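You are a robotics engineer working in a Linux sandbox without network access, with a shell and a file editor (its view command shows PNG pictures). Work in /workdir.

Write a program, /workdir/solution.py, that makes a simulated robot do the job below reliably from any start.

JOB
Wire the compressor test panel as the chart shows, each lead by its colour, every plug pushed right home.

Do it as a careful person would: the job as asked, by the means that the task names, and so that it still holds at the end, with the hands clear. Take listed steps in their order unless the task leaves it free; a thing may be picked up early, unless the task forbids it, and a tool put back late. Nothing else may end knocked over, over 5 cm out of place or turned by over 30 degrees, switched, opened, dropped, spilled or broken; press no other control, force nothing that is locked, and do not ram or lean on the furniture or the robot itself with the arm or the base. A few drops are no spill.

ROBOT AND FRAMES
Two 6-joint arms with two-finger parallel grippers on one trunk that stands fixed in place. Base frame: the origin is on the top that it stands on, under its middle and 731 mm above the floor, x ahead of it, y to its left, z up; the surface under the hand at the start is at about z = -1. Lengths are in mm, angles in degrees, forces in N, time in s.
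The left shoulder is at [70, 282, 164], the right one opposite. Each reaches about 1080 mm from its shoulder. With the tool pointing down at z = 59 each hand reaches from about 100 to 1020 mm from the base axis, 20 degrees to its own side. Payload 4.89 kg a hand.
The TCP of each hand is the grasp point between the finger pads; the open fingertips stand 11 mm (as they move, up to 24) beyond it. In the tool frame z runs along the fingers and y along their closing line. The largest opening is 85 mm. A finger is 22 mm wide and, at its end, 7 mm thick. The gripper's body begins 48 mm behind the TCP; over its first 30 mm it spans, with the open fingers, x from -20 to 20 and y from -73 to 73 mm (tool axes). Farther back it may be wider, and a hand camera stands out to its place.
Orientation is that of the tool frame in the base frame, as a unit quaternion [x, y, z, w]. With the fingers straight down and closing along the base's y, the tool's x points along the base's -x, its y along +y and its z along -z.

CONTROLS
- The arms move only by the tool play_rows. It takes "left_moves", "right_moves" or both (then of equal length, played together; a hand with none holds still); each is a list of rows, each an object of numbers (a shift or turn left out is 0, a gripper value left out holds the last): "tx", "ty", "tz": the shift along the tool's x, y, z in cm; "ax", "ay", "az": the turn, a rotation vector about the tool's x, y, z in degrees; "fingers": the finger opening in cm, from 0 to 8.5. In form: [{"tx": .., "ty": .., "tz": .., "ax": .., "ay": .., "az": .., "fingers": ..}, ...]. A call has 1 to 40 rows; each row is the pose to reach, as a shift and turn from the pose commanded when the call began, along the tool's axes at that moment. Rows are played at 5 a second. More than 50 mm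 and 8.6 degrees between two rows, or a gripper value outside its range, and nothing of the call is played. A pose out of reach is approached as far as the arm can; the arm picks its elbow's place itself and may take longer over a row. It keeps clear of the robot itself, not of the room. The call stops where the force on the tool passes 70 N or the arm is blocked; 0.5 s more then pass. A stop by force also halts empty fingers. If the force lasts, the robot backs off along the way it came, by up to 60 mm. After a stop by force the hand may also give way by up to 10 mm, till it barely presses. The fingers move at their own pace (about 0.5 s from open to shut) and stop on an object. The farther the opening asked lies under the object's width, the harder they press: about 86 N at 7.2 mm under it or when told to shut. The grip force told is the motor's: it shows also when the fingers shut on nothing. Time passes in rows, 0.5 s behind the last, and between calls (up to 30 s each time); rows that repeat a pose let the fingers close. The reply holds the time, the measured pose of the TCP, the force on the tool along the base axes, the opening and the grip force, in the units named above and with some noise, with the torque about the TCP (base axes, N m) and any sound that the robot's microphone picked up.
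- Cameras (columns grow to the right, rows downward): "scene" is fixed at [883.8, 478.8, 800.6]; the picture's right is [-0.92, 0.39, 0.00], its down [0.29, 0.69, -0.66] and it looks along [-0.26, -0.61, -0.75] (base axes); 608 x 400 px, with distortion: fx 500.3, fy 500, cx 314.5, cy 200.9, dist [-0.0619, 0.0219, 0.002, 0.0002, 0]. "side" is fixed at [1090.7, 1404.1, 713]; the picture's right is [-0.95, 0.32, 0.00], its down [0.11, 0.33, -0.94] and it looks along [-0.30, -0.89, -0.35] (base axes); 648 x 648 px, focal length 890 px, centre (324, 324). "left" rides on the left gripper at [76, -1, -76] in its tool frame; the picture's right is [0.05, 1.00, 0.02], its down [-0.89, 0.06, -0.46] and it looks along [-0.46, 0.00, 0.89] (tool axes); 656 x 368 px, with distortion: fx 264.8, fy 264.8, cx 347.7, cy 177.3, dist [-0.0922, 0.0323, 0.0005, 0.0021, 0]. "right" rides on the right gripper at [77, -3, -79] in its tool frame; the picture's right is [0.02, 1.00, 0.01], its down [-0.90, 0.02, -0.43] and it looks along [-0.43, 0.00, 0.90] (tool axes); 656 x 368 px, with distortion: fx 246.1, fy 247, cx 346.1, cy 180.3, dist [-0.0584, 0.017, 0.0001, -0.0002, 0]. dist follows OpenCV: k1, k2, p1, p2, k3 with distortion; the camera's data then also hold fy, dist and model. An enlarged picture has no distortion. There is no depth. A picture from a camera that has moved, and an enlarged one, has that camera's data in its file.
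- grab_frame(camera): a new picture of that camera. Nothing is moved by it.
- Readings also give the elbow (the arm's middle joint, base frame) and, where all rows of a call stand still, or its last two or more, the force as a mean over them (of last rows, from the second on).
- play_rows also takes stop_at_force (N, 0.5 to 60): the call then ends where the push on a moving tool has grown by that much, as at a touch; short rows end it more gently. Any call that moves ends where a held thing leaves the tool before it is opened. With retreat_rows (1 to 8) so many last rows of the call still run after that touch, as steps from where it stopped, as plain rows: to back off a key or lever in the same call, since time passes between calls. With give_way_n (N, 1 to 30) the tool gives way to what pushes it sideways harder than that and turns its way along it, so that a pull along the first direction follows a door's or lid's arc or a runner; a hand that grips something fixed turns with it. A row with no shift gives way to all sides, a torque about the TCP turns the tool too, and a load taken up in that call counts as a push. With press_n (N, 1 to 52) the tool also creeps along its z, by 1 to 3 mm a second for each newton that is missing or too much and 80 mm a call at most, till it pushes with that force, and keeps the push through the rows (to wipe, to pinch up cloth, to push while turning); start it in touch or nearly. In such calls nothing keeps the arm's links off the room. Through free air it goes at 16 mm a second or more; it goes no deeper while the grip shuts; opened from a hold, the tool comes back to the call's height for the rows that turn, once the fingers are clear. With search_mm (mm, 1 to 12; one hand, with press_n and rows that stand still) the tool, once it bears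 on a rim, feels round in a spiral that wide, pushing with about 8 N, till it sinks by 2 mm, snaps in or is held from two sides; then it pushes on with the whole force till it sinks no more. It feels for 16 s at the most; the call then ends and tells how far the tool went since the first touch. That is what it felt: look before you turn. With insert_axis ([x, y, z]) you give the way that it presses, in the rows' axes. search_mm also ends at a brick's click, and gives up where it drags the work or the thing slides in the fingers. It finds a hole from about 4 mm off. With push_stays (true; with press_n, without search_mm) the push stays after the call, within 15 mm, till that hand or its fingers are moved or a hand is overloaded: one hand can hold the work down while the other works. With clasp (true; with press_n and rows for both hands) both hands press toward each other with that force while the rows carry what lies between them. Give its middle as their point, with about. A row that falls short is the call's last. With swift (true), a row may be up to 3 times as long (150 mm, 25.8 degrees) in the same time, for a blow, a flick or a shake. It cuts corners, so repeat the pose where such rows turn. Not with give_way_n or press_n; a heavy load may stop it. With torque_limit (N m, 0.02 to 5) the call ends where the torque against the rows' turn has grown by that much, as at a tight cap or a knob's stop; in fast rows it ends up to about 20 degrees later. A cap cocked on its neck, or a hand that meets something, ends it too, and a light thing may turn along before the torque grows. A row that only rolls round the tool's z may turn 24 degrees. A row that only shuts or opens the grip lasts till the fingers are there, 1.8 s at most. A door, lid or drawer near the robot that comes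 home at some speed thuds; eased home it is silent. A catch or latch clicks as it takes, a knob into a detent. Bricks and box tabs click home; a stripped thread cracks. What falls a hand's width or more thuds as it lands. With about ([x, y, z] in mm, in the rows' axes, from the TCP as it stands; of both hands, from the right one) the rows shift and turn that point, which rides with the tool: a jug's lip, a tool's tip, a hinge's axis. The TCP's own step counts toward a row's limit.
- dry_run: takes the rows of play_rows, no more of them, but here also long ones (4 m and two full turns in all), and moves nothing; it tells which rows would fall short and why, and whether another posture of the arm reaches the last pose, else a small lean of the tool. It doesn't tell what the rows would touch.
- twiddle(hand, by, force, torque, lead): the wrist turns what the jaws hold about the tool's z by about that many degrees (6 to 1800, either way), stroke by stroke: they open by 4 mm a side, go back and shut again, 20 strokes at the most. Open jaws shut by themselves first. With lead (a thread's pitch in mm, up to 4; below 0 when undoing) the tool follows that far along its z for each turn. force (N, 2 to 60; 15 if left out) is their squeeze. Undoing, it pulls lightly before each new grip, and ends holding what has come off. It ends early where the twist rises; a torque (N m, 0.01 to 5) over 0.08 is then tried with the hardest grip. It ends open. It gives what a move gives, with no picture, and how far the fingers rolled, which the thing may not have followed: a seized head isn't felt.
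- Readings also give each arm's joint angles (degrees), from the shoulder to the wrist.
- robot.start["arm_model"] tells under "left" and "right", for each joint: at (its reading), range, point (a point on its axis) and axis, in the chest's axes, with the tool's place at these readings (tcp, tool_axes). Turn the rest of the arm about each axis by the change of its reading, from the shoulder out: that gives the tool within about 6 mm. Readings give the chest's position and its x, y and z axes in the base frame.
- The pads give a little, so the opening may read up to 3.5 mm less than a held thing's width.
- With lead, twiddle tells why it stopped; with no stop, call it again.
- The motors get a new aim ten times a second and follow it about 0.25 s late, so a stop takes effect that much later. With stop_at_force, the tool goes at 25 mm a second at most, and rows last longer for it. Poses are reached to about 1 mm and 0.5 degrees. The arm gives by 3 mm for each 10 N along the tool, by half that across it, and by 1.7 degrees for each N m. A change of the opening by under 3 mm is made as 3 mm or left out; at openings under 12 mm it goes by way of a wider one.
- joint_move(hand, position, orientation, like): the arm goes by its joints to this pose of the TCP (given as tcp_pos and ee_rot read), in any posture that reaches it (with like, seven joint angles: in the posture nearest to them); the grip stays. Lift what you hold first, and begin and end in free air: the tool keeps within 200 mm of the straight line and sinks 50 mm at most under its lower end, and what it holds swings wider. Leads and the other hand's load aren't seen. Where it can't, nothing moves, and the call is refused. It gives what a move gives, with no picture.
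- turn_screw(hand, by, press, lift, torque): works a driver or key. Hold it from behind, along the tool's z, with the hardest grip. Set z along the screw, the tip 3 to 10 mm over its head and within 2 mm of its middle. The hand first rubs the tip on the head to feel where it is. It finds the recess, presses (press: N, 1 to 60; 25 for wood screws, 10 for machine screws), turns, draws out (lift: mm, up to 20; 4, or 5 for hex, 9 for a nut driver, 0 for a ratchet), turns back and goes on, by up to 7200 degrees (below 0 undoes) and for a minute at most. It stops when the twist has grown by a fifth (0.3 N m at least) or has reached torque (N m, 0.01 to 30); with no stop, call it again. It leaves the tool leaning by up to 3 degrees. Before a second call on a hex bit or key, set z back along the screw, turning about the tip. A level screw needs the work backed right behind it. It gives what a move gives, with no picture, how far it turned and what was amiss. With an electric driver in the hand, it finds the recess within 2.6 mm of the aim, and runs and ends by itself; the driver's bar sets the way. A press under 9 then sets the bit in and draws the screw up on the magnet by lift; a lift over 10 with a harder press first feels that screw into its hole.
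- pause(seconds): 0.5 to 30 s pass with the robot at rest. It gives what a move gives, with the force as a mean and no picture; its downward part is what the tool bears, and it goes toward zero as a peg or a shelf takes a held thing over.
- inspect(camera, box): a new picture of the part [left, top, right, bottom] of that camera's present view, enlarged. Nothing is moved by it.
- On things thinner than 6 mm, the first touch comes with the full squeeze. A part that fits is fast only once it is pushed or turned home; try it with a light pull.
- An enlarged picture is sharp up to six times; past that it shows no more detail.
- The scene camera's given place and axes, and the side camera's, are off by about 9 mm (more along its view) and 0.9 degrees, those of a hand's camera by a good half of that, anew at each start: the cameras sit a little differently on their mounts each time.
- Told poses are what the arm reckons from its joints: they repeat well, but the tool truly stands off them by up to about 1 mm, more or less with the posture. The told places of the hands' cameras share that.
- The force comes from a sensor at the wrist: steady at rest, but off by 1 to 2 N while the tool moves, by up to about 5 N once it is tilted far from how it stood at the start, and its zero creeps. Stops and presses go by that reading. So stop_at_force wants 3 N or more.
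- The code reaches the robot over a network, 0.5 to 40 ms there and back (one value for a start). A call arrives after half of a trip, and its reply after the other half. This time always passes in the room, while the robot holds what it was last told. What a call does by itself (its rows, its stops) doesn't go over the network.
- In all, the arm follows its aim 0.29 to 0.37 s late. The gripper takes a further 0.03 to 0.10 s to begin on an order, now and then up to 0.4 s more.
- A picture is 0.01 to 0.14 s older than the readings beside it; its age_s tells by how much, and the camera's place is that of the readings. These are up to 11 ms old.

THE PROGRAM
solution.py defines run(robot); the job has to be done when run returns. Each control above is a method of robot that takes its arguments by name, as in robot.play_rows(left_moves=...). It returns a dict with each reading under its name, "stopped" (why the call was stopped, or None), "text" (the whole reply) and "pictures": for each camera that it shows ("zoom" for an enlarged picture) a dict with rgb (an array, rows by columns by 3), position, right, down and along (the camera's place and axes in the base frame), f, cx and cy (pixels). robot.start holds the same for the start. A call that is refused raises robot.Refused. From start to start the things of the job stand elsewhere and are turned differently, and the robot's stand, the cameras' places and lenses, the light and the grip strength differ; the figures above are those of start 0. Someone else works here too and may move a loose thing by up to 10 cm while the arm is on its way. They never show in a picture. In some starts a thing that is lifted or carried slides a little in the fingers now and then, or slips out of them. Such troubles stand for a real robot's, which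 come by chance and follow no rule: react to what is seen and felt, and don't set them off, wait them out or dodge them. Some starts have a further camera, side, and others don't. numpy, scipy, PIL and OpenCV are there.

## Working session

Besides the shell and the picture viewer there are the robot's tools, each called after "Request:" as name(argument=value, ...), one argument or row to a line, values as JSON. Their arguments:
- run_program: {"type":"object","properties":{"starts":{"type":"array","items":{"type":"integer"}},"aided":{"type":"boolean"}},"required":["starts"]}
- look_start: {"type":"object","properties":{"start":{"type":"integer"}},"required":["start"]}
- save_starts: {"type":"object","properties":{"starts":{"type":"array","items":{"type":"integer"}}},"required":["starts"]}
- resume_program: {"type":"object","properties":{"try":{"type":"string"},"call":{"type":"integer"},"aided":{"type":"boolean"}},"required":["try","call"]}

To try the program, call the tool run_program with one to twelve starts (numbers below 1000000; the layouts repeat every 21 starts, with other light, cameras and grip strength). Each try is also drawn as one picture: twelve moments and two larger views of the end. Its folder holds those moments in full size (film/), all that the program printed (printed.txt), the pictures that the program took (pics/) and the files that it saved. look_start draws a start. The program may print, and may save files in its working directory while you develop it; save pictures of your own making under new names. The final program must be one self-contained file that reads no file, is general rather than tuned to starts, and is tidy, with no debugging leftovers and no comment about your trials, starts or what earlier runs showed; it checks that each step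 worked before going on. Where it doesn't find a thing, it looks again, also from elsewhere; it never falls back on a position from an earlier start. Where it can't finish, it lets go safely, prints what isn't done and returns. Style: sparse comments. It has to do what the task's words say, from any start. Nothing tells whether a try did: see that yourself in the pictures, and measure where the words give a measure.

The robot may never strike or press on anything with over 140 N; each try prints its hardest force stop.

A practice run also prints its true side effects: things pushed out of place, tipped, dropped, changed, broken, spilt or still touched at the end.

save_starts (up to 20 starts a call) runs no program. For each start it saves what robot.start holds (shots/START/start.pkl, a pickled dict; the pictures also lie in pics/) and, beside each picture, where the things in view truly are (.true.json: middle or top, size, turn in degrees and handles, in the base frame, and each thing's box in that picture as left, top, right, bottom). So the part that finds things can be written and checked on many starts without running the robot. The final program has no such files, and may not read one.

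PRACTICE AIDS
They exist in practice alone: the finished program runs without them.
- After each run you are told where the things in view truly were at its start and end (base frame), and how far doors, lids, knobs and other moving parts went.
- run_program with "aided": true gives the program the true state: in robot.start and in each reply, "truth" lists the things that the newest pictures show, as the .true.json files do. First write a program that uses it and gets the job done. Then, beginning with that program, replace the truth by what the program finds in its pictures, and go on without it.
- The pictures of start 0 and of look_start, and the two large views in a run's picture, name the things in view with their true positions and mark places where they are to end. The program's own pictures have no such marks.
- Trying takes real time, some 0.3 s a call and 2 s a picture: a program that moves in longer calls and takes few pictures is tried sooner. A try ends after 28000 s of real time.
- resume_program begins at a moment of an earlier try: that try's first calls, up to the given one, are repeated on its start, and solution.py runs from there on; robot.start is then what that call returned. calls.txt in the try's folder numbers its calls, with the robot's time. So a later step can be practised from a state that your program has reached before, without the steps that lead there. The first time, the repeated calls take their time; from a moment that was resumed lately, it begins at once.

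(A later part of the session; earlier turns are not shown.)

View /workdir/tmp/m0.png

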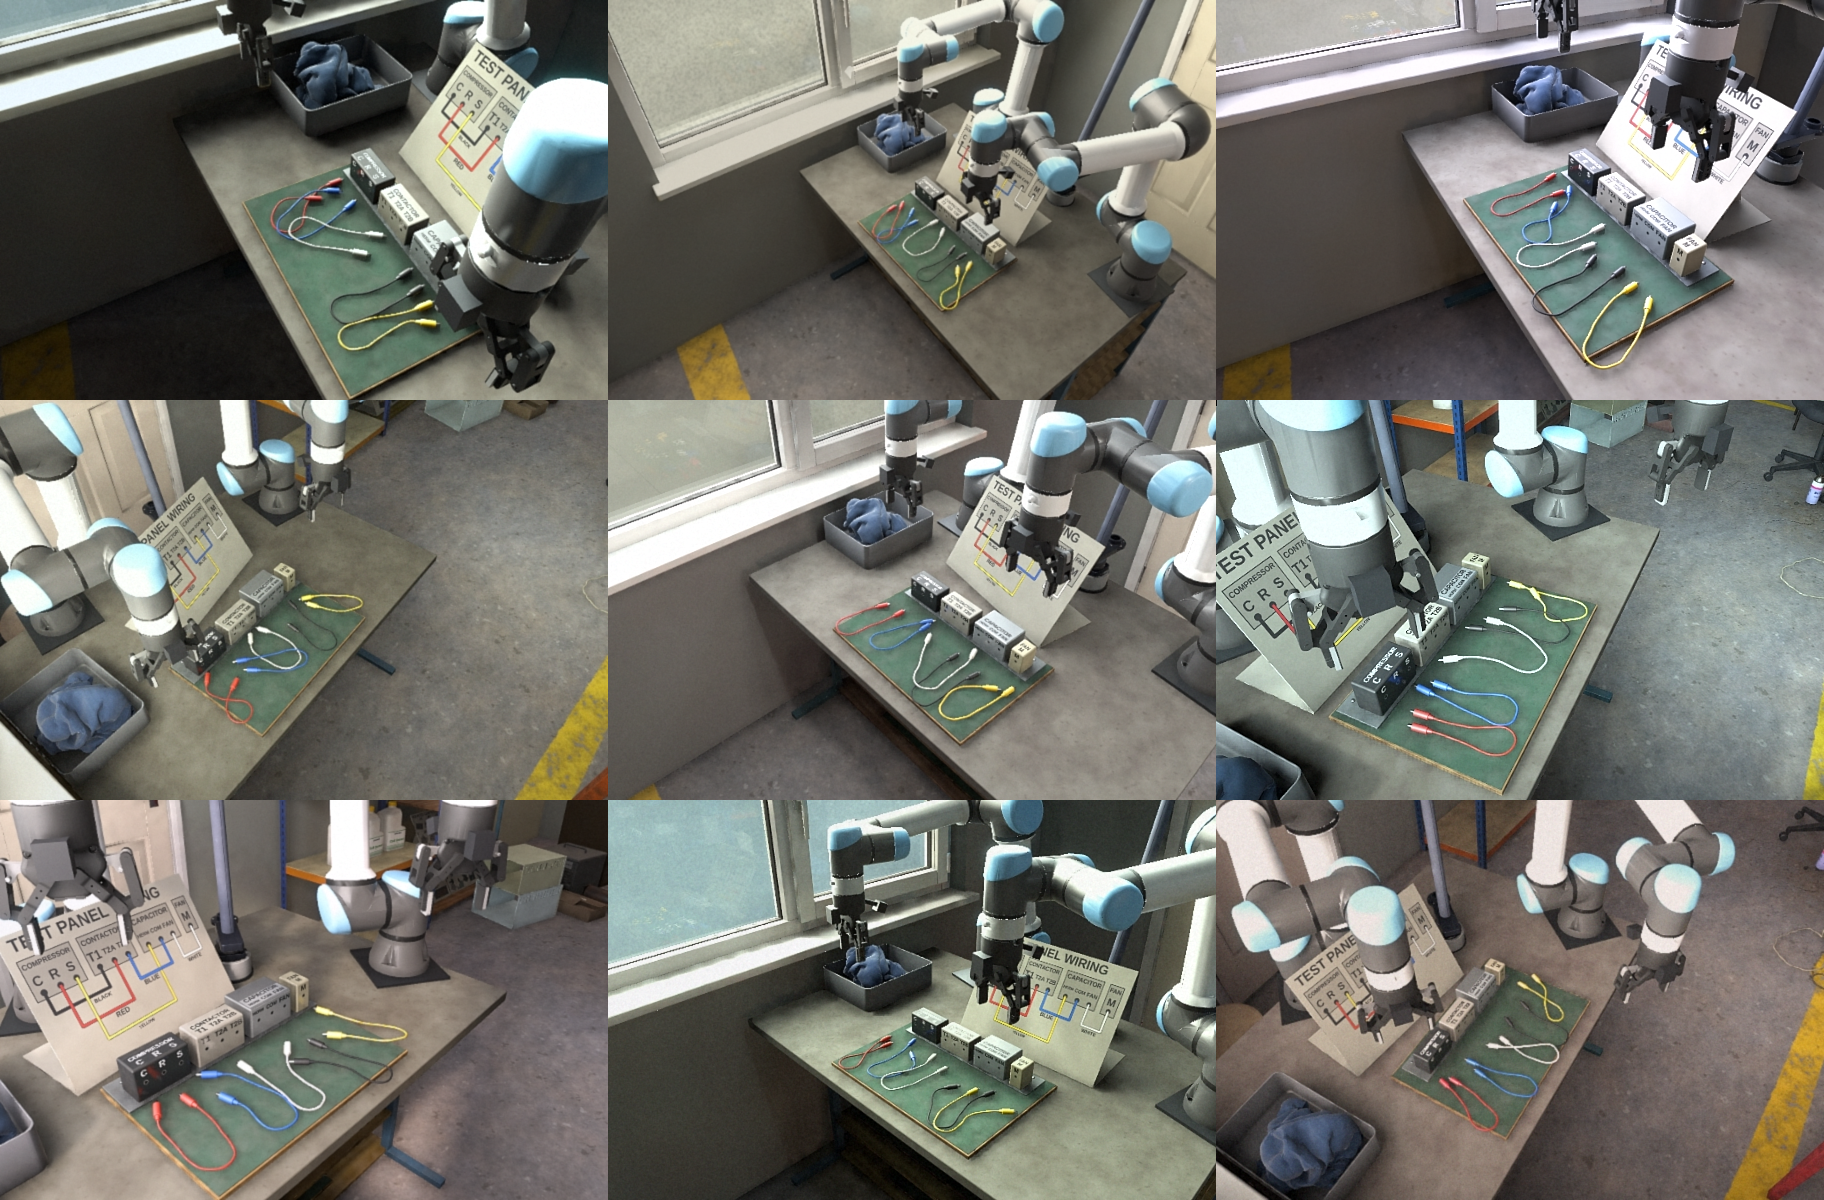

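View /workdir/tmp/m1.png

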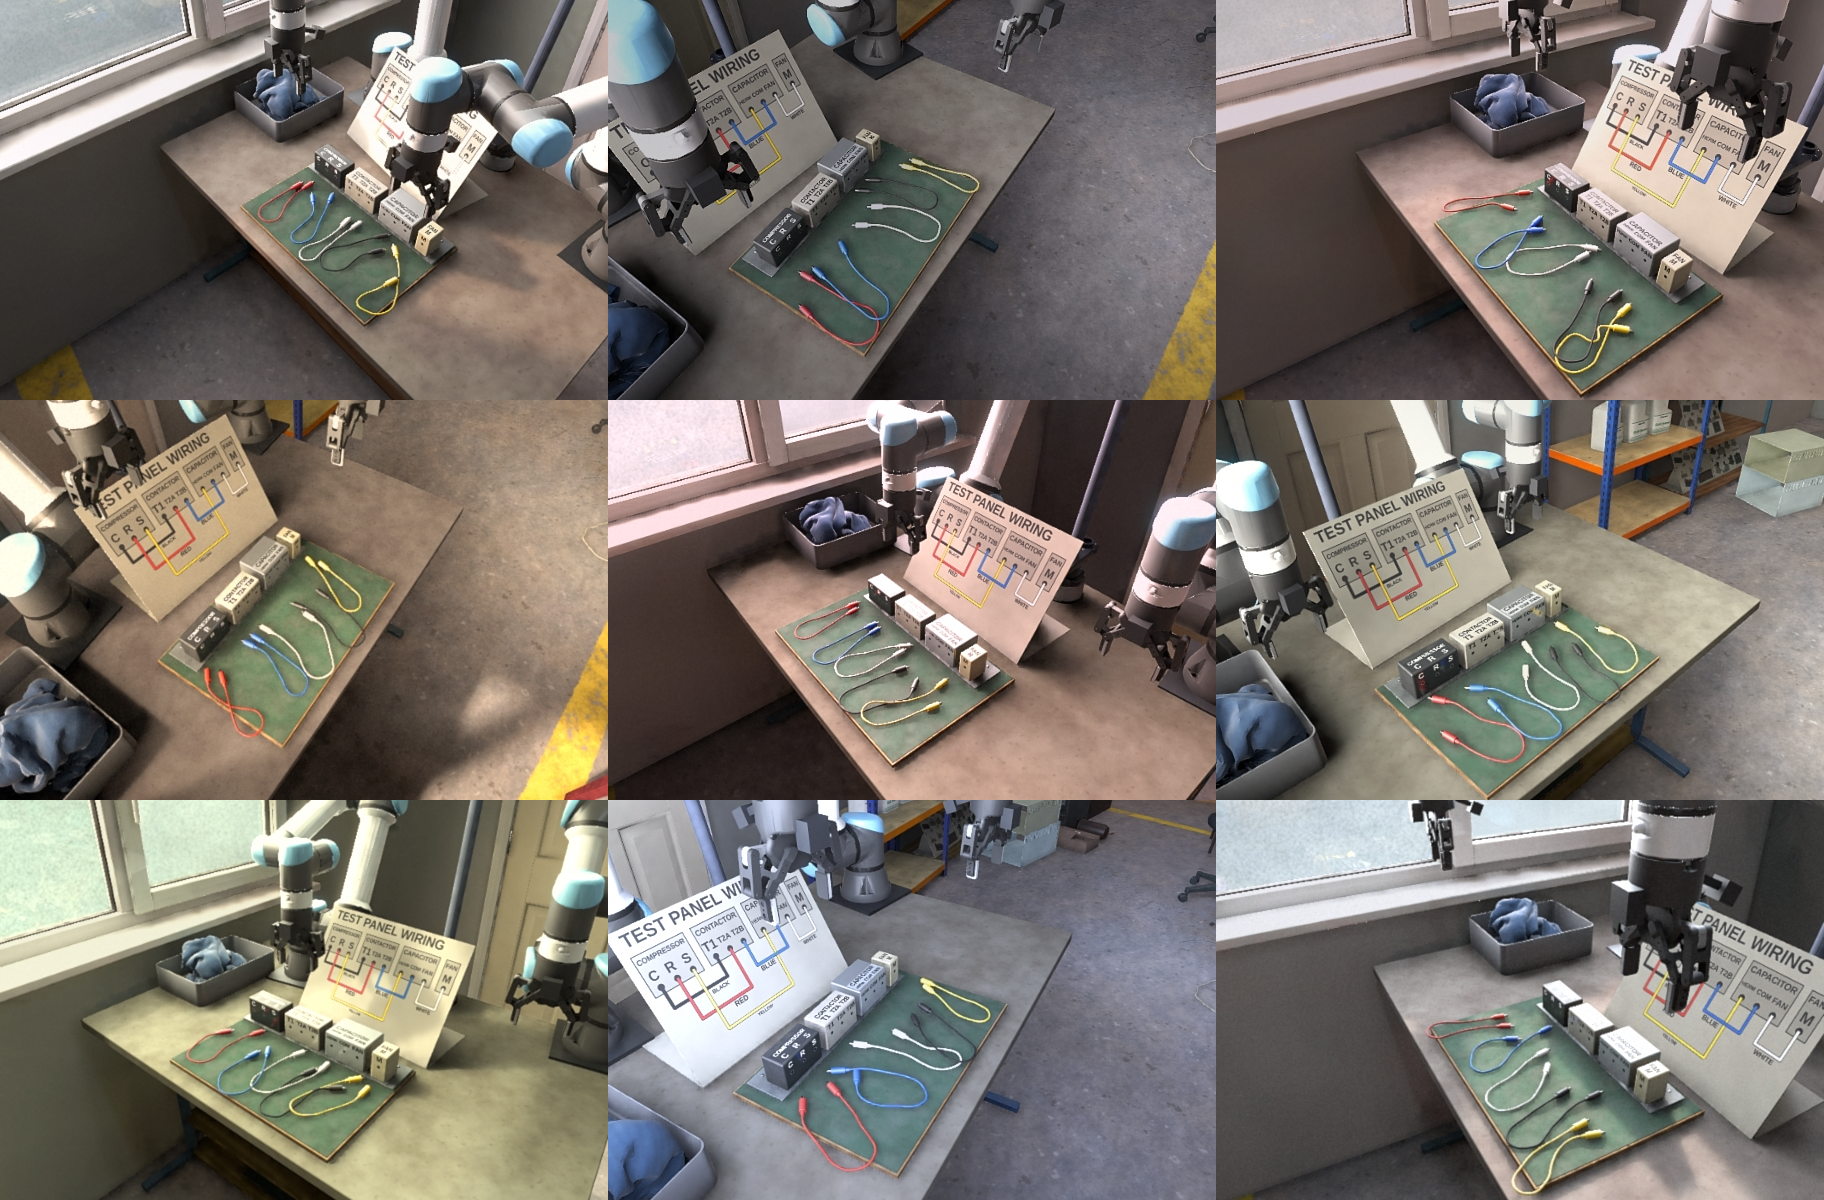

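```bash
cd /workdir; python3 -c "
import json,pickle,numpy as np
for i in range(20):
    s=pickle.load(open(f'shots/{i}/start.pkl','rb'))
    th={}
    for c in ['scene','side','left','right']:
        try: t=json.load(open(f'shots/{i}/pics/000_{c}.true.json'))['things']
        except: continue
        for x in t: th[(x['name'],tuple(x['centre']))]=x
    print('==',i,list(s['pictures']),s['left_tcp_pos'],s['right_tcp_pos'],s['chest position'], [(c,p['rgb'].shape[:2],p['f']) for c,p in s['pictures'].items()])
    for k,x in th.items():
        if 'lead' in k[0]: continue
        print('   ',x['name'],x['centre'],x.get('size'),x.get('yaw'),x.get('tilt'))
" | head -150; python3 -c "
import cv2,scipy,numpy;print(cv2.__version__,scipy.__version__,numpy.__version__)"; python3 -c "import torch"; python3 -c "import sklearn"; python3 -c "import skimage"; python3 -c "import matplotlib"; which gcc g++ cc
```

```text
== 0 ['scene', 'right', 'left', 'side'] [632.8, 326.7, 328.8] [660.0, -279.0, 296.9] [0.1, 0.0, 164.0] [('scene', (400, 608), 500.3), ('right', (368, 656), 246.1), ('left', (368, 656), 264.8), ('side', (648, 648), 890.2)]
    black bullet plug [508.0, 70.0, 17.0] [12.0, 12.0, 44.0] 101.0 90
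    black bullet plug [508.0, 110.0, 17.0] [12.0, 12.0, 44.0] 100.0 90
    red bullet plug [587.0, -170.0, 18.0] [12.0, 12.0, 44.0] 67.0 82
    red bullet plug [526.0, -198.0, 17.0] [12.0, 12.0, 44.0] 92.0 90
    yellow bullet plug [510.0, 143.0, 17.0] [12.0, 12.0, 44.0] 88.0 90
    yellow bullet plug [524.0, 176.0, 17.0] [12.0, 12.0, 44.0] 58.0 90
    blue bullet plug [543.0, -175.0, 18.0] [12.0, 12.0, 44.0] 71.0 82
    blue bullet plug [527.0, -125.0, 16.0] [12.0, 12.0, 44.0] 113.0 90
    white bullet plug [514.0, -33.0, 16.0] [12.0, 12.0, 44.0] 57.0 90
    white bullet plug [564.0, -7.0, 16.0] [12.0, 12.0, 44.0] 53.0 90
    wiring job board [554.0, -7.0, 5.0] [470.0, 330.0, 12.0] 93.0 0
== 1 ['scene', 'right', 'left', 'side'] [530.6, 181.8, 354.3] [489.7, -273.7, 321.9] [-0.0, -0.2, 163.9] [('scene', (400, 608), 500.3), ('right', (368, 656), 284.6), ('left', (368, 656), 316.2), ('side', (648, 648), 689.5)]
    black bullet plug [504.0, 35.0, 16.0] [13.0, 13.0, 47.0] 119.0 90
    black bullet plug [487.0, 73.0, 16.0] [13.0, 13.0, 47.0] 99.0 90
    red bullet plug [590.0, -235.0, 16.0] [13.0, 13.0, 47.0] 106.0 90
    red bullet plug [553.0, -231.0, 16.0] [13.0, 13.0, 47.0] 137.0 90
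    yellow bullet plug [532.0, 119.0, 16.0] [13.0, 13.0, 47.0] 147.0 90
    yellow bullet plug [489.0, 119.0, 16.0] [13.0, 13.0, 47.0] 125.0 90
    blue bullet plug [557.0, -136.0, 16.0] [13.0, 13.0, 47.0] 94.0 90
    blue bullet plug [538.0, -183.0, 16.0] [13.0, 13.0, 47.0] 132.0 90
    white bullet plug [492.0, -101.0, 16.0] [13.0, 13.0, 47.0] 93.0 90
    white bullet plug [489.0, -49.0, 16.0] [13.0, 13.0, 47.0] 132.0 90
    compressor test panel [413.0, -57.0, 47.0] [463.0, 90.0, 75.0] 99.0 0
== 2 ['scene', 'right', 'left', 'side'] [525.8, 196.2, 284.9] [529.9, -182.6, 335.7] [-0.1, 0.3, 164.1] [('scene', (400, 608), 476.1), ('right', (368, 656), 284.3), ('left', (368, 656), 303.1), ('side', (648, 648), 620.0)]
    black bullet plug [578.0, 89.0, 12.0] [12.0, 12.0, 42.0] 122.0 90
    black bullet plug [548.0, 135.0, 12.0] [12.0, 12.0, 42.0] 108.0 90
    red bullet plug [524.0, -188.0, 12.0] [12.0, 12.0, 42.0] 113.0 90
    red bullet plug [538.0, -124.0, 12.0] [12.0, 12.0, 42.0] 92.0 90
    yellow bullet plug [549.0, 174.0, 12.0] [12.0, 12.0, 42.0] 102.0 90
    yellow bullet plug [544.0, 219.0, 12.0] [12.0, 12.0, 42.0] 134.0 90
    blue bullet plug [511.0, -123.0, 12.0] [12.0, 12.0, 42.0] 149.0 90
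    blue bullet plug [568.0, -84.0, 12.0] [12.0, 12.0, 42.0] 137.0 90
    white bullet plug [519.0, 14.0, 12.0] [12.0, 12.0, 42.0] 101.0 90
    white bullet plug [563.0, 51.0, 12.0] [12.0, 12.0, 42.0] 90.0 90
    compressor test panel [435.0, 5.0, 40.0] [414.0, 81.0, 67.0] 95.0 0
== 3 ['scene', 'right', 'left', 'side'] [523.6, 201.1, 350.6] [650.4, -321.1, 299.5] [0.0, 0.1, 164.1] [('scene', (400, 608), 495.3), ('right', (368, 656), 285.0), ('left', (368, 656), 311.8), ('side', (648, 648), 585.4)]
    black bullet plug [551.0, 68.0, 13.0] [13.0, 13.0, 47.0] 97.0 90
    black bullet plug [482.0, 123.0, 13.0] [13.0, 13.0, 47.0] 88.0 90
    red bullet plug [593.0, -166.0, 13.0] [13.0, 13.0, 47.0] 29.0 90
    red bullet plug [533.0, -212.0, 13.0] [13.0, 13.0, 47.0] 49.0 90
    yellow bullet plug [521.0, 166.0, 13.0] [13.0, 13.0, 47.0] 118.0 90
    yellow bullet plug [490.0, 171.0, 13.0] [13.0, 13.0, 47.0] 155.0 90
    blue bullet plug [589.0, -107.0, 13.0] [13.0, 13.0, 47.0] 136.0 90
    blue bullet plug [545.0, -111.0, 13.0] [13.0, 13.0, 47.0] 152.0 90
    white bullet plug [502.0, -46.0, 13.0] [13.0, 13.0, 47.0] 55.0 90
    white bullet plug [501.0, -1.0, 13.0] [13.0, 13.0, 47.0] 119.0 90
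    blue shirt [440.0, -507.0, 42.0] None None None
== 4 ['scene', 'right', 'left', 'side'] [531.8, 177.8, 364.5] [480.0, -290.8, 274.7] [0.1, -0.0, 164.0] [('scene', (400, 608), 520.6), ('right', (368, 656), 288.5), ('left', (368, 656), 268.3), ('side', (648, 648), 890.2)]
    black bullet plug [535.0, 7.0, 9.0] [12.0, 12.0, 44.0] 90.0 90
    black bullet plug [536.0, 81.0, 9.0] [12.0, 12.0, 44.0] 84.0 90
    red bullet plug [567.0, -253.0, 9.0] [12.0, 12.0, 44.0] 72.0 90
    red bullet plug [549.0, -201.0, 9.0] [12.0, 12.0, 44.0] 92.0 90
    yellow bullet plug [528.0, 135.0, 9.0] [12.0, 12.0, 44.0] 44.0 90
    yellow bullet plug [503.0, 165.0, 9.0] [12.0, 12.0, 44.0] 91.0 90
    blue bullet plug [507.0, -130.0, 9.0] [12.0, 12.0, 44.0] 66.0 90
    blue bullet plug [525.0, -118.0, 9.0] [12.0, 12.0, 44.0] 95.0 90
    white bullet plug [544.0, -81.0, 9.0] [12.0, 12.0, 44.0] 124.0 90
    white bullet plug [488.0, 27.0, 9.0] [12.0, 12.0, 44.0] 117.0 90
    compressor test panel [425.0, -53.0, 38.0] [433.0, 85.0, 70.0] 95.0 0
== 5 ['scene', 'right', 'left', 'side'] [538.0, 296.4, 322.7] [599.2, -238.8, 314.4] [-0.1, 0.1, 163.9] [('scene', (400, 608), 495.3), ('right', (368, 656), 304.0), ('left', (368, 656), 287.2), ('side', (648, 648), 890.2)]
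    black bullet plug [352.0, 0.0, 13.0] [12.0, 12.0, 45.0] 140.0 90
    black bullet plug [339.0, 87.0, 13.0] [12.0, 12.0, 45.0] 146.0 90
    red bullet plug [512.0, -192.0, 13.0] [12.0, 12.0, 45.0] 131.0 90
    red bullet plug [488.0, -178.0, 13.0] [12.0, 12.0, 45.0] 128.0 90
    yellow bullet plug [325.0, 158.0, 15.0] [12.0, 12.0, 45.0] 82.0 89
    yellow bullet plug [277.0, 140.0, 13.0] [12.0, 12.0, 45.0] 126.0 93
    blue bullet plug [441.0, -153.0, 13.0] [12.0, 12.0, 45.0] 119.0 90
    blue bullet plug [447.0, -123.0, 13.0] [12.0, 12.0, 45.0] 126.0 90
    white bullet plug [400.0, -81.0, 13.0] [12.0, 12.0, 45.0] 157.0 90
    white bullet plug [352.0, 40.0, 13.0] [12.0, 12.0, 45.0] 128.0 90
    blue shirt [498.0, -529.0, 42.0] None None None
== 6 ['scene', 'right', 'left', 'side'] [478.0, 293.5, 329.1] [579.2, -219.4, 373.3] [-0.1, 0.3, 163.9] [('scene', (400, 608), 515.5), ('right', (368, 656), 333.8), ('left', (368, 656), 296.5), ('side', (648, 648), 685.4)]
    black bullet plug [404.0, 76.0, 12.0] [13.0, 13.0, 47.0] 166.0 90
    black bullet plug [356.0, 120.0, 12.0] [13.0, 13.0, 47.0] 131.0 90
    red bullet plug [473.0, -186.0, 12.0] [13.0, 13.0, 47.0] 91.0 90
    red bullet plug [459.0, -134.0, 12.0] [13.0, 13.0, 47.0] 126.0 90
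    yellow bullet plug [337.0, 160.0, 12.0] [13.0, 13.0, 47.0] 159.0 90
    yellow bullet plug [247.0, 164.0, 12.0] [13.0, 13.0, 47.0] 139.0 90
    blue bullet plug [470.0, -70.0, 12.0] [13.0, 13.0, 47.0] 135.0 90
    blue bullet plug [400.0, -93.0, 12.0] [13.0, 13.0, 47.0] 169.0 90
    white bullet plug [393.0, -27.0, 12.0] [13.0, 13.0, 47.0] 123.0 90
    white bullet plug [357.0, 61.0, 12.0] [13.0, 13.0, 47.0] 76.0 90
    blue shirt [496.0, -508.0, 41.0] None None None
== 7 ['scene', 'right', 'left', 'side'] [534.2, 169.4, 296.5] [635.1, -265.0, 280.0] [-0.1, -0.0, 164.0] [('scene', (400, 608), 520.6), ('right', (368, 656), 324.9), ('left', (368, 656), 283.7), ('side', (648, 648), 778.3)]
    black bullet plug [529.0, 24.0, 10.0] [12.0, 12.0, 42.0] 70.0 90
    black bullet plug [471.0, 91.0, 10.0] [12.0, 12.0, 42.0] 86.0 90
    red bullet plug [576.0, -220.0, 10.0] [12.0, 12.0, 42.0] 95.0 90
    red bullet plug [562.0, -249.0, 10.0] [12.0, 12.0, 42.0] 101.0 90
    yellow bullet plug [499.0, 64.0, 10.0] [12.0, 12.0, 42.0] 94.0 90
    yellow bullet plug [475.0, 164.0, 10.0] [12.0, 12.0, 42.0] 54.0 90
    blue bullet plug [511.0, -196.0, 10.0] [12.0, 12.0, 42.0] 119.0 90
    blue bullet plug [545.0, -139.0, 10.0] [12.0, 12.0, 42.0] 162.0 90
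    white bullet plug [504.0, -105.0, 10.0] [12.0, 12.0, 42.0] 115.0 90
    white bullet plug [512.0, -46.0, 10.0] [12.0, 12.0, 42.0] 96.0 90
    wiring job board [518.0, -44.0, -2.0] [470.0, 330.0, 12.0] 103.0 0
== 8 ['scene', 'right', 'left', 'side'] [577.0, 284.2, 288.1] [555.3, -211.7, 354.7] [-0.2, -0.1, 164.1] [('scene', (400, 608), 515.5), ('right', (368, 656), 303.9), ('left', (368, 656), 325.0), ('side', (648, 648), 625.9)]
    black bullet plug [366.0, 62.0, 17.0] [11.0, 11.0, 41.0] 102.0 90
    black bullet plug [328.0, 121.0, 17.0] [11.0, 11.0, 41.0] 106.0 90
    red bullet plug [488.0, -150.0, 17.0] [11.0, 11.0, 41.0] 115.0 90
    red bullet plug [491.0, -124.0, 17.0] [11.0, 11.0, 41.0] 128.0 90
    yellow bullet plug [246.0, 187.0, 17.0] [11.0, 11.0, 41.0] 104.0 90
    yellow bullet plug [258.0, 142.0, 17.0] [11.0, 11.0, 41.0] 123.0 90
    blue bullet plug [489.0, -60.0, 17.0] [11.0, 11.0, 41.0] 121.0 90
    blue bullet plug [453.0, -69.0, 17.0] [11.0, 11.0, 41.0] 134.0 90
    white bullet plug [418.0, 30.0, 17.0] [11.0, 11.0, 41.0] 118.0 90
    white bullet plug [425.0, -2.0, 18.0] [11.0, 11.0, 41.0] 149.0 88
    blue shirt [559.0, -477.0, 48.0] None None None
== 9 ['scene', 'right', 'left', 'side'] [543.6, 139.3, 287.4] [551.1, -270.7, 343.6] [0.0, -0.0, 164.1] [('scene', (400, 608), 520.6), ('right', (368, 656), 323.3), ('left', (368, 656), 285.1), ('side', (648, 648), 616.9)]
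    black bullet plug [483.0, 27.0, 18.0] [13.0, 13.0, 46.0] 67.0 90
    black bullet plug [527.0, 54.0, 18.0] [13.0, 13.0, 46.0] 70.0 90
    red bullet plug [552.0, -245.0, 18.0] [13.0, 13.0, 46.0] 91.0 90
    red bullet plug [526.0, -228.0, 18.0] [13.0, 13.0, 46.0] 94.0 90
    yellow bullet plug [558.0, 142.0, 18.0] [13.0, 13.0, 46.0] 84.0 90
    yellow bullet plug [490.0, 81.0, 18.0] [13.0, 13.0, 46.0] 150.0 90
    blue bullet plug [547.0, -180.0, 18.0] [13.0, 13.0, 46.0] 148.0 90
    blue bullet plug [506.0, -153.0, 18.0] [13.0, 13.0, 46.0] 124.0 90
    white bullet plug [528.0, -64.0, 18.0] [13.0, 13.0, 46.0] 104.0 90
    white bullet plug [512.0, -40.0, 18.0] [13.0, 13.0, 46.0] 94.0 90
    compressor test panel [420.0, -68.0, 49.0] [456.0, 89.0, 74.0] 94.0 0
== 10 ['scene', 'right', 'left', 'side'] [610.5, 308.2, 307.8] [557.2, -293.7, 294.5] [0.0, -0.0, 163.9] [('scene', (400, 608), 454.6), ('right', (368, 656), 276.5), ('left', (368, 656), 245.3), ('side', (648, 648), 754.3)]
    black bullet plug [467.0, 26.0, 10.0] [11.0, 11.0, 42.0] 133.0 90
    black bullet plug [458.0, 64.0, 10.0] [11.0, 11.0, 42.0] 135.0 90
    red bullet plug [616.0, -239.0, 10.0] [11.0, 11.0, 42.0] 95.0 90
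    red bullet plug [558.0, -195.0, 10.0] [11.0, 11.0, 42.0] 106.0 90
    yellow bullet plug [479.0, 148.0, 10.0] [11.0, 11.0, 42.0] 119.0 90
    yellow bullet plug [483.0, 176.0, 10.0] [11.0, 11.0, 42.0] 115.0 90
    blue bullet plug [566.0, -173.0, 10.0] [11.0, 11.0, 42.0] 94.0 90
    blue bullet plug [552.0, -101.0, 10.0] [11.0, 11.0, 42.0] 73.0 90
    white bullet plug [535.0, -39.0, 10.0] [11.0, 11.0, 42.0] 138.0 90
    white bullet plug [520.0, 18.0, 10.0] [11.0, 11.0, 42.0] 140.0 90
    blue shirt [446.0, -543.0, 40.0] None None None
== 11 ['scene', 'right', 'left', 'side'] [463.3, 102.7, 359.4] [438.3, -350.3, 304.4] [0.2, 0.1, 163.9] [('scene', (400, 608), 486.4), ('right', (368, 656), 301.1), ('left', (368, 656), 275.6), ('side', (648, 648), 644.6)]
    black bullet plug [527.0, -19.0, 17.0] [11.0, 11.0, 41.0] 125.0 90
    black bullet plug [503.0, 22.0, 17.0] [11.0, 11.0, 41.0] 98.0 90
    red bullet plug [471.0, -310.0, 17.0] [11.0, 11.0, 41.0] 65.0 90
    red bullet plug [526.0, -284.0, 17.0] [11.0, 11.0, 41.0] 32.0 90
    yellow bullet plug [542.0, 81.0, 17.0] [11.0, 11.0, 41.0] 45.0 87
    yellow bullet plug [511.0, 54.0, 17.0] [11.0, 11.0, 41.0] 101.0 90
    blue bullet plug [519.0, -192.0, 18.0] [11.0, 11.0, 41.0] 65.0 86
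    blue bullet plug [502.0, -216.0, 17.0] [11.0, 11.0, 41.0] 109.0 90
    white bullet plug [461.0, -93.0, 17.0] [11.0, 11.0, 41.0] 40.0 90
    white bullet plug [488.0, -85.0, 17.0] [11.0, 11.0, 41.0] 91.0 90
    compressor test panel [392.0, -110.0, 44.0] [404.0, 79.0, 66.0] 91.0 0
== 12 ['scene', 'right', 'left', 'side'] [560.9, 18.3, 345.0] [269.4, -279.8, 344.9] [0.1, -0.0, 164.0] [('scene', (400, 608), 429.3), ('right', (368, 656), 300.2), ('left', (368, 656), 254.1), ('side', (648, 648), 614.3)]
    black bullet plug [535.0, -139.0, 11.0] [12.0, 12.0, 42.0] 93.0 90
    black bullet plug [568.0, -84.0, 11.0] [12.0, 12.0, 42.0] 76.0 90
    red bullet plug [480.0, -371.0, 11.0] [12.0, 12.0, 42.0] 47.0 89
    red bullet plug [448.0, -380.0, 11.0] [12.0, 12.0, 42.0] 37.0 90
    yellow bullet plug [498.0, -7.0, 11.0] [12.0, 12.0, 42.0] 62.0 90
4.12.0 1.16.1 2.3.5Exception ignored on flushing sys.stdout:
BrokenPipeError: [Errno 32] Broken pipe
Traceback (most recent call last):
  File "<string>", line 1, in <module>
    import torch
ModuleNotFoundError: No module named 'torch'
Traceback (most recent call last):
  File "<string>", line 1, in <module>
    import sklearn
ModuleNotFoundError: No module named 'sklearn'
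Traceback (most recent call last):
  File "<string>", line 1, in <module>
    import skimage
ModuleNotFoundError: No module named 'skimage'
Traceback (most recent call last):
  File "<string>", line 1, in <module>
    import matplotlib
ModuleNotFoundError: No module named 'matplotlib'
which: no gcc in (/usr/local/sbin:/usr/local/bin:/usr/sbin:/usr/bin:/sbin:/bin)
which: no g++ in (/usr/local/sbin:/usr/local/bin:/usr/sbin:/usr/bin:/sbin:/bin)
which: no cc in (/usr/local/sbin:/usr/local/bin:/usr/sbin:/usr/bin:/sbin:/bin)
```

```bash
cd /workdir; python3 -c "
import json,pickle,numpy as np
for i in range(20):
    s=pickle.load(open(f'shots/{i}/start.pkl','rb'))
    th={}
    for c in ['scene','side','left','right']:
        try: t=json.load(open(f'shots/{i}/pics/000_{c}.true.json'))['things']
        except: continue
        for x in t: th[(x['name'],tuple(x['centre']))]=x
    P=np.array([x['centre'] for k,x in th.items() if 'plug' in k[0]])
    print('==',i,len(s['pictures']),s['pictures']['scene']['position'],P.mean(0).round(),[ (x['name'],x['centre'],x.get('size'),x.get('yaw')) for k,x in th.items() if 'lead' not in k[0] and 'plug' not in k[0]])
"
python3 -c "
import cv2,numpy as np,os
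ims=[cv2.imread(f'shots/{i}/pics/000_side.png') for i in [0,3,5,6,8,12] ]
cv2.imwrite(f'tmp/m0.png',np.vstack([np.hstack(ims[r*3:r*3+3]) for r in range(2)]))
"
```

```text
== 0 4 [883.8 478.8 800.6] [531. -21.  17.] [('wiring job board', [554.0, -7.0, 5.0], [470.0, 330.0, 12.0], 93.0)]
== 1 4 [1121.3  903.2 1301.1] [523. -59.  16.] [('compressor test panel', [413.0, -57.0, 47.0], [463.0, 90.0, 75.0], 99.0)]
== 2 4 [943.6 624.9 644.1] [544.  16.  12.] [('compressor test panel', [435.0, 5.0, 40.0], [414.0, 81.0, 67.0], 95.0)]
== 3 4 [1227.2 -494.3 1101.9] [531. -12.  13.] [('blue shirt', [440.0, -507.0, 42.0], None, None)]
== 4 4 [1163.5  625.5  943.5] [528. -37.   9.] [('compressor test panel', [425.0, -53.0, 38.0], [433.0, 85.0, 70.0], 95.0)]
== 5 4 [1008.1 -326.   709.9] [393. -30.  13.] [('blue shirt', [498.0, -529.0, 42.0], None, None)]
== 6 4 [1138.3 -109.6  607.3] [390.   7.  12.] [('blue shirt', [496.0, -508.0, 41.0], None, None)]
== 7 4 [1114.3  842.5  783.4] [518. -61.  10.] [('wiring job board', [518.0, -44.0, -2.0], [470.0, 330.0, 12.0], 103.0)]
== 8 4 [1127.2 -233.  1108.3] [396.  14.  17.] [('blue shirt', [559.0, -477.0, 48.0], None, None)]
== 9 4 [1128.5  575.3 1016.8] [523. -61.  18.] [('compressor test panel', [420.0, -68.0, 49.0], [456.0, 89.0, 74.0], 94.0)]
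== 10 4 [1003.2 -360.1  798.9] [523. -32.  10.] [('blue shirt', [446.0, -543.0, 40.0], None, None)]
== 11 4 [930.9 403.7 662.5] [ 505. -104.   17.] [('compressor test panel', [392.0, -110.0, 44.0], [404.0, 79.0, 66.0], 91.0)]
== 12 4 [ 804.5 -630.6  821.8] [ 511. -190.   11.] [('wiring chart', [215.0, -94.0, 126.0], [420.0, 193.0, 265.0], 78.0)]
== 13 4 [1015.1  412.6  755.4] [ 486. -155.   13.] [('compressor test panel', [385.0, -146.0, 40.0], [407.0, 80.0, 66.0], 83.0)]
== 14 4 [1047.4 -509.3  702. ] [549.  39.  15.] [('blue shirt', [326.0, -434.0, 43.0], None, None)]
== 15 4 [1218.9  294.   649.4] [ 497. -182.   11.] [('compressor test panel', [398.0, -175.0, 42.0], [460.0, 90.0, 75.0], 81.0)]
== 16 4 [ 995.1 -580.6  641. ] [526. -53.   9.] [('compressor test panel', [422.0, -76.0, 37.0], [420.0, 82.0, 68.0], 99.0)]
== 17 4 [834.5 606.  608.4] [540. -79.  12.] [('blue shirt', [386.0, -579.0, 43.0], None, None)]
== 18 4 [322.4 796.7 644.7] [341.  46.  10.] [('wiring job board', [329.0, 46.0, -2.0], [470.0, 330.0, 12.0], 132.0)]
== 19 4 [ 995.3 -633.3  650.8] [ 537. -108.    8.] [('compressor test panel', [429.0, -104.0, 36.0], [411.0, 80.0, 67.0], 88.0)]
```

View /workdir/tmp/m0.png

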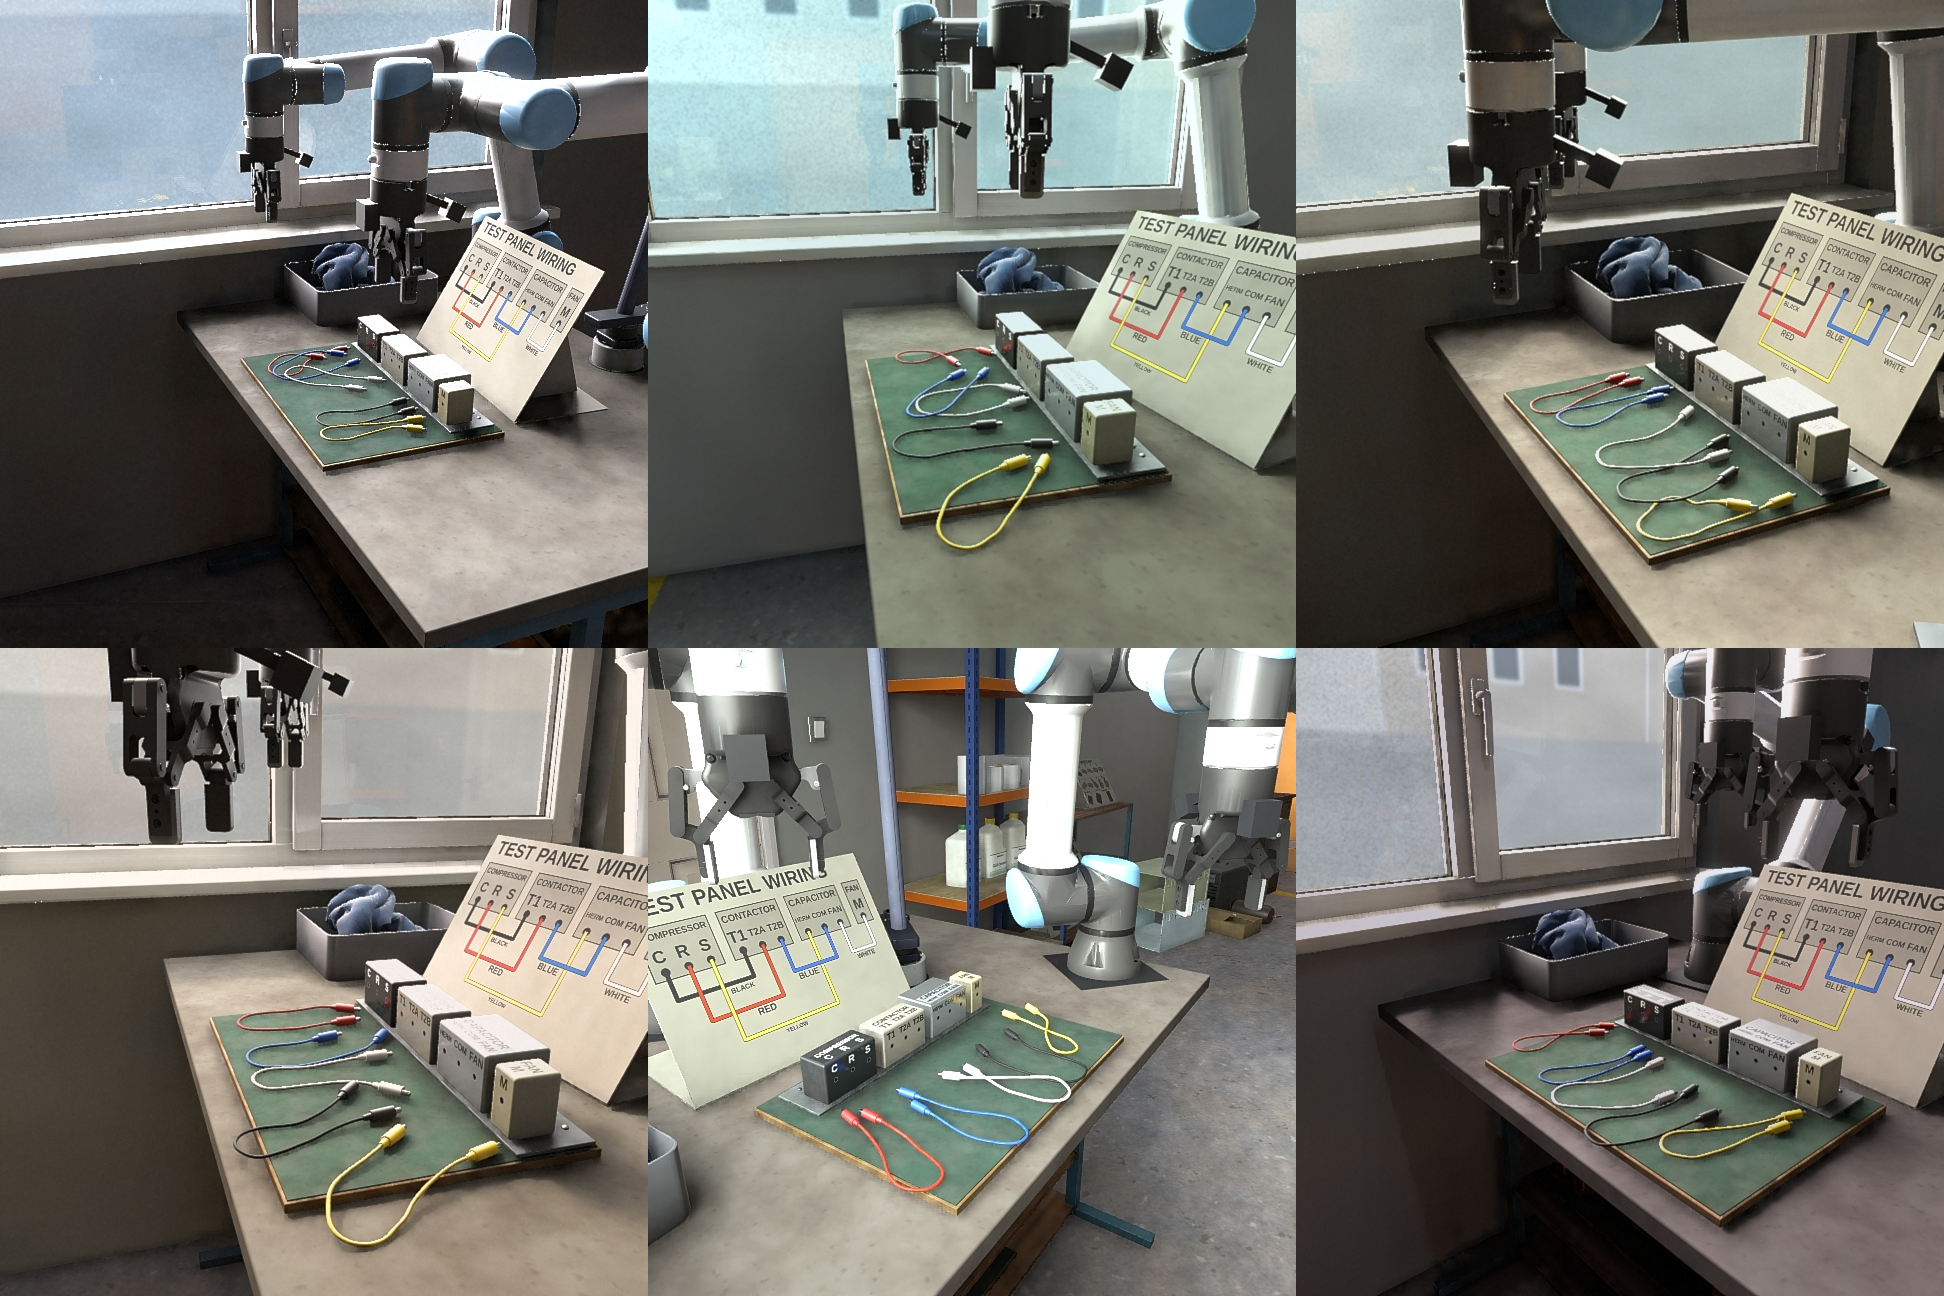

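```bash
mkdir -p /workdir/dev; cd /workdir; cat > dev/base0.py <<'EOF'
import numpy as np, cv2, pickle, json, time
from scipy.spatial.transform import Rotation as Rot

DOWN = np.diag([-1.0, 1.0, -1.0])
def rz(a): return Rot.from_euler('z', a, degrees=True).as_matrix()
def ry(a): return Rot.from_euler('y', a, degrees=True).as_matrix()
def rx(a): return Rot.from_euler('x', a, degrees=True).as_matrix()

class Bot:
    def __init__(s, robot):
        s.r = robot; s.last = robot.start; s.n = 0
    def pose(s, h):
        return np.array(s.last[h + '_tcp_pos'], float), Rot.from_quat(s.last[h + '_ee_rot']).as_matrix()
    def move(s, h, p=None, R=None, fingers=None, step=45, turn=8, hold=0, **kw):
        p0, R0 = s.pose(h)
        p = p0 if p is None else np.array(p, float); R = R0 if R is None else R
        d = R0.T @ (p - p0); w = Rot.from_matrix(R0.T @ R).as_rotvec(degrees=True)
        n = int(max(1, np.ceil(np.linalg.norm(d) / step), np.ceil(np.linalg.norm(w) / turn)))
        n = min(n, 40 - hold)
        rows = []
        for i in list(range(1, n + 1)) + [n] * hold:
            t = d * i / n / 10; a = w * i / n
            row = dict(tx=t[0], ty=t[1], tz=t[2], ax=a[0], ay=a[1], az=a[2])
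            if fingers is not None: row['fingers'] = fingers / 10
            rows.append({k: float(v) for k, v in row.items()})
        s.last = s.r.play_rows(**{h + '_moves': rows}, **kw)
        return s.last
    def save(s, name, rep):
        pickle.dump(rep, open(f'{s.n:03d}_{name}.pkl', 'wb')); s.n += 1
EOF
cat dev/base0.py > solution.py; cat >> solution.py <<'EOF'

def run(robot):
    b = Bot(robot)
    print(json.dumps(robot.start.get('truth')))
    print([a for a in dir(robot) if not a.startswith('_')])
    t=time.time()
    r = b.move('right', [500, -500, 350], DOWN)
    print(r['text'], list(r['pictures']), list(r), time.time()-t)
    r = b.move('left', [500, 0, 330], ry(27) @ DOWN)
    print(r['text'])
    t=time.time()
    r = robot.grab_frame(camera='left'); b.save('top', r); print(r['text'], list(r), time.time()-t)
    print(json.dumps(r.get('truth')))
    t=time.time()
    r = robot.inspect(camera='left', box=[150, 0, 550, 368]); b.save('topz', r); print(r['text'], time.time()-t)
    print({k: (v if k != 'rgb' else v.shape) for k, v in r['pictures']['zoom'].items()})
    b.move('left', [560, 0, 200], rz(-90) @ DOWN)
    r = b.move('left', [560, 0, 120], rz(-178) @ ry(-20) @ DOWN)
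    print(r['text'])
    r = robot.grab_frame(camera='left'); b.save('front', r)
    print(json.dumps(r.get('truth')))
    for box in ([100, 50, 300, 200], [250, 50, 450, 200], [400, 50, 600, 200], [0,0,656,368], [300,100,360,160]):
        r = robot.inspect(camera='left', box=box); b.save('frontz', r)
        print({k: (v if k != 'rgb' else v.shape) for k, v in r['pictures']['zoom'].items()})
        print(json.dumps(r.get('truth')))
    r = robot.grab_frame(camera='scene')
EOF
```

```text
(no output)
```

Request:
run_program(
  starts=[0],
  aided=true,
)

```text
start 0: the program ran to its end; ended at 11 s after 13 calls; force stops 0; side effects: none; picture: runs/002_start0/film.png
truly, at the start (base frame, mm): black test lead middle [604.0, 94.0, 13.0]; black bullet plug middle [508.0, 70.0, 17.0], turned 101.0 degrees; black bullet plug middle [508.0, 110.0, 17.0], turned 100.0 degrees; red test lead middle [637.0, -160.0, 15.0]; red bullet plug middle [587.0, -170.0, 18.0], turned 67.0 degrees; red bullet plug middle [526.0, -198.0, 17.0], turned 92.0 degrees; yellow test lead middle [611.0, 146.0, 13.0]; yellow bullet plug middle [510.0, 143.0, 17.0], turned 88.0 degrees; yellow bullet plug middle [524.0, 176.0, 17.0], turned 58.0 degrees; blue test lead middle [626.0, -131.0, 18.0]; blue bullet plug middle [543.0, -175.0, 18.0], turned 71.0 degrees; blue bullet plug middle [527.0, -125.0, 16.0], turned 113.0 degrees; white test lead middle [614.0, -80.0, 16.0]; white bullet plug middle [514.0, -33.0, 16.0], turned 57.0 degrees; white bullet plug middle [564.0, -7.0, 16.0], turned 53.0 degrees; wiring job board middle [554.0, -7.0, 5.0], turned 93.0 degrees
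truly, at the end (base frame, mm): black test lead middle [604.0, 94.0, 13.0]; black bullet plug middle [508.0, 70.0, 17.0], turned 101.0 degrees; black bullet plug middle [508.0, 110.0, 17.0], turned 100.0 degrees; red test lead middle [637.0, -160.0, 15.0]; red bullet plug middle [587.0, -170.0, 18.0], turned 67.0 degrees; red bullet plug middle [526.0, -198.0, 17.0], turned 92.0 degrees; yellow test lead middle [611.0, 146.0, 13.0]; yellow bullet plug middle [510.0, 143.0, 17.0], turned 88.0 degrees; yellow bullet plug middle [524.0, 176.0, 17.0], turned 58.0 degrees; blue test lead middle [626.0, -131.0, 18.0]; blue bullet plug middle [543.0, -175.0, 18.0], turned 71.0 degrees; blue bullet plug middle [527.0, -125.0, 16.0], turned 113.0 degrees; white test lead middle [614.0, -80.0, 16.0]; white bullet plug middle [514.0, -33.0, 16.0], turned 57.0 degrees; white bullet plug middle [564.0, -7.0, 16.0], turned 53.0 degrees; wiring job board middle [554.0, -7.0, 5.0], turned 93.0 degrees
082, 'rgb': (373, 656, 3)}
[{"name": "black test lead", "centre": [604.0, 94.0, 13.0], "corners": [[660.0, 112.0, 12.0], [528.0, 113.0, 16.0], [528.0, 73.0, 16.0], [659.0, 68.0, 12.0]], "top_z": 16.0}, {"name": "black bullet plug", "centre": [508.0, 70.0, 17.0], "size": [12.0, 12.0, 44.0], "yaw": 101.0, "tilt": 90, "foot_top_z": [10.0, 23.0]}, {"name": "black bullet plug", "centre": [508.0, 110.0, 17.0], "size": [12.0, 12.0, 44.0], "yaw": 100.0, "tilt": 90, "foot_top_z": [10.0, 23.0]}, {"name": "red test lead", "centre": [637.0, -160.0, 15.0], "corners": [[693.0, -147.0, 13.0], [662.0, -111.0, 12.0], [546.0, -197.0, 16.0], [546.0, -197.0, 16.0]], "top_z": 23.0}, {"name": "red bullet plug", "centre": [587.0, -170.0, 18.0], "size": [12.0, 12.0, 44.0], "yaw": 67.0, "tilt": 82, "foot_top_z":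 [8.0, 29.0]}, {"name": "red bullet plug", "centre": [526.0, -198.0, 17.0], "size": [12.0, 12.0, 44.0], "yaw": 92.0, "tilt": 90, "foot_top_z": [10.0, 23.0]}, {"name": "yellow test lead", "centre": [611.0, 146.0, 13.0], "corners": [[674.0, 158.0, 12.0], [541.0, 165.0, 16.0], [530.0, 143.0, 16.0], [671.0, 126.0, 12.0]], "top_z": 16.0}, {"name": "yellow bullet plug", "centre": [510.0, 143.0, 17.0], "size": [12.0, 12.0, 44.0], "yaw": 88.0, "tilt": 90, "foot_top_z": [10.0, 23.0]}, {"name": "yellow bullet plug", "centre": [524.0, 176.0, 17.0], "size": [12.0, 12.0, 44.0], "yaw": 58.0, "tilt": 90, "foot_top_z": [10.0, 23.0]}, {"name": "blue test lead", "centre": [626.0, -131.0, 18.0], "corners": [[688.0, -132.0, 17.0], [669.0, -93.0, 12.0], [545.0, -117.0, 16.0], [562.0, -181.0, 21.0]], "top_z": 25.0}, {"name": "blue bullet plug", "centre": [543.0, -175.0, 18.0], "size": [12.0, 12.0, 44.0], "yaw": 71.0, "tilt": 82, "foot_top_z": [9.0, 27.0]}, {"name": "blue bullet plug", "centre": [527.0, -125.0, 16.0], "size": [12.0, 12.0, 44.0], "yaw": 113.0, "tilt": 90, "foot_top_z": [10.0, 23.0]}, {"name": "white test lead", "centre": [614.0, -80.0, 16.0], "corners": [[672.0, -105.0, 17.0], [580.0, -18.0, 16.0], [531.0, -44.0, 16.0], [645.0, -132.0, 19.0]], "top_z": 19.0}, {"name": "white bullet plug", "centre": [514.0, -33.0, 16.0], "size": [12.0, 12.0, 44.0], "yaw": 57.0, "tilt": 90, "foot_top_z": [10.0, 23.0]}, {"name": "white bullet plug", "centre": [564.0, -7.0, 16.0], "size": [12.0, 12.0, 44.0], "yaw": 53.0, "tilt": 90, "foot_top_z": [10.0, 23.0]}, {"name": "wiring job board", "centre": [554.0, -7.0, 5.0], "size": [470.0, 330.0, 12.0], "yaw": 93.0, "tilt": 0, "foot_top_z": [-1.0, 11.0]}]
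```

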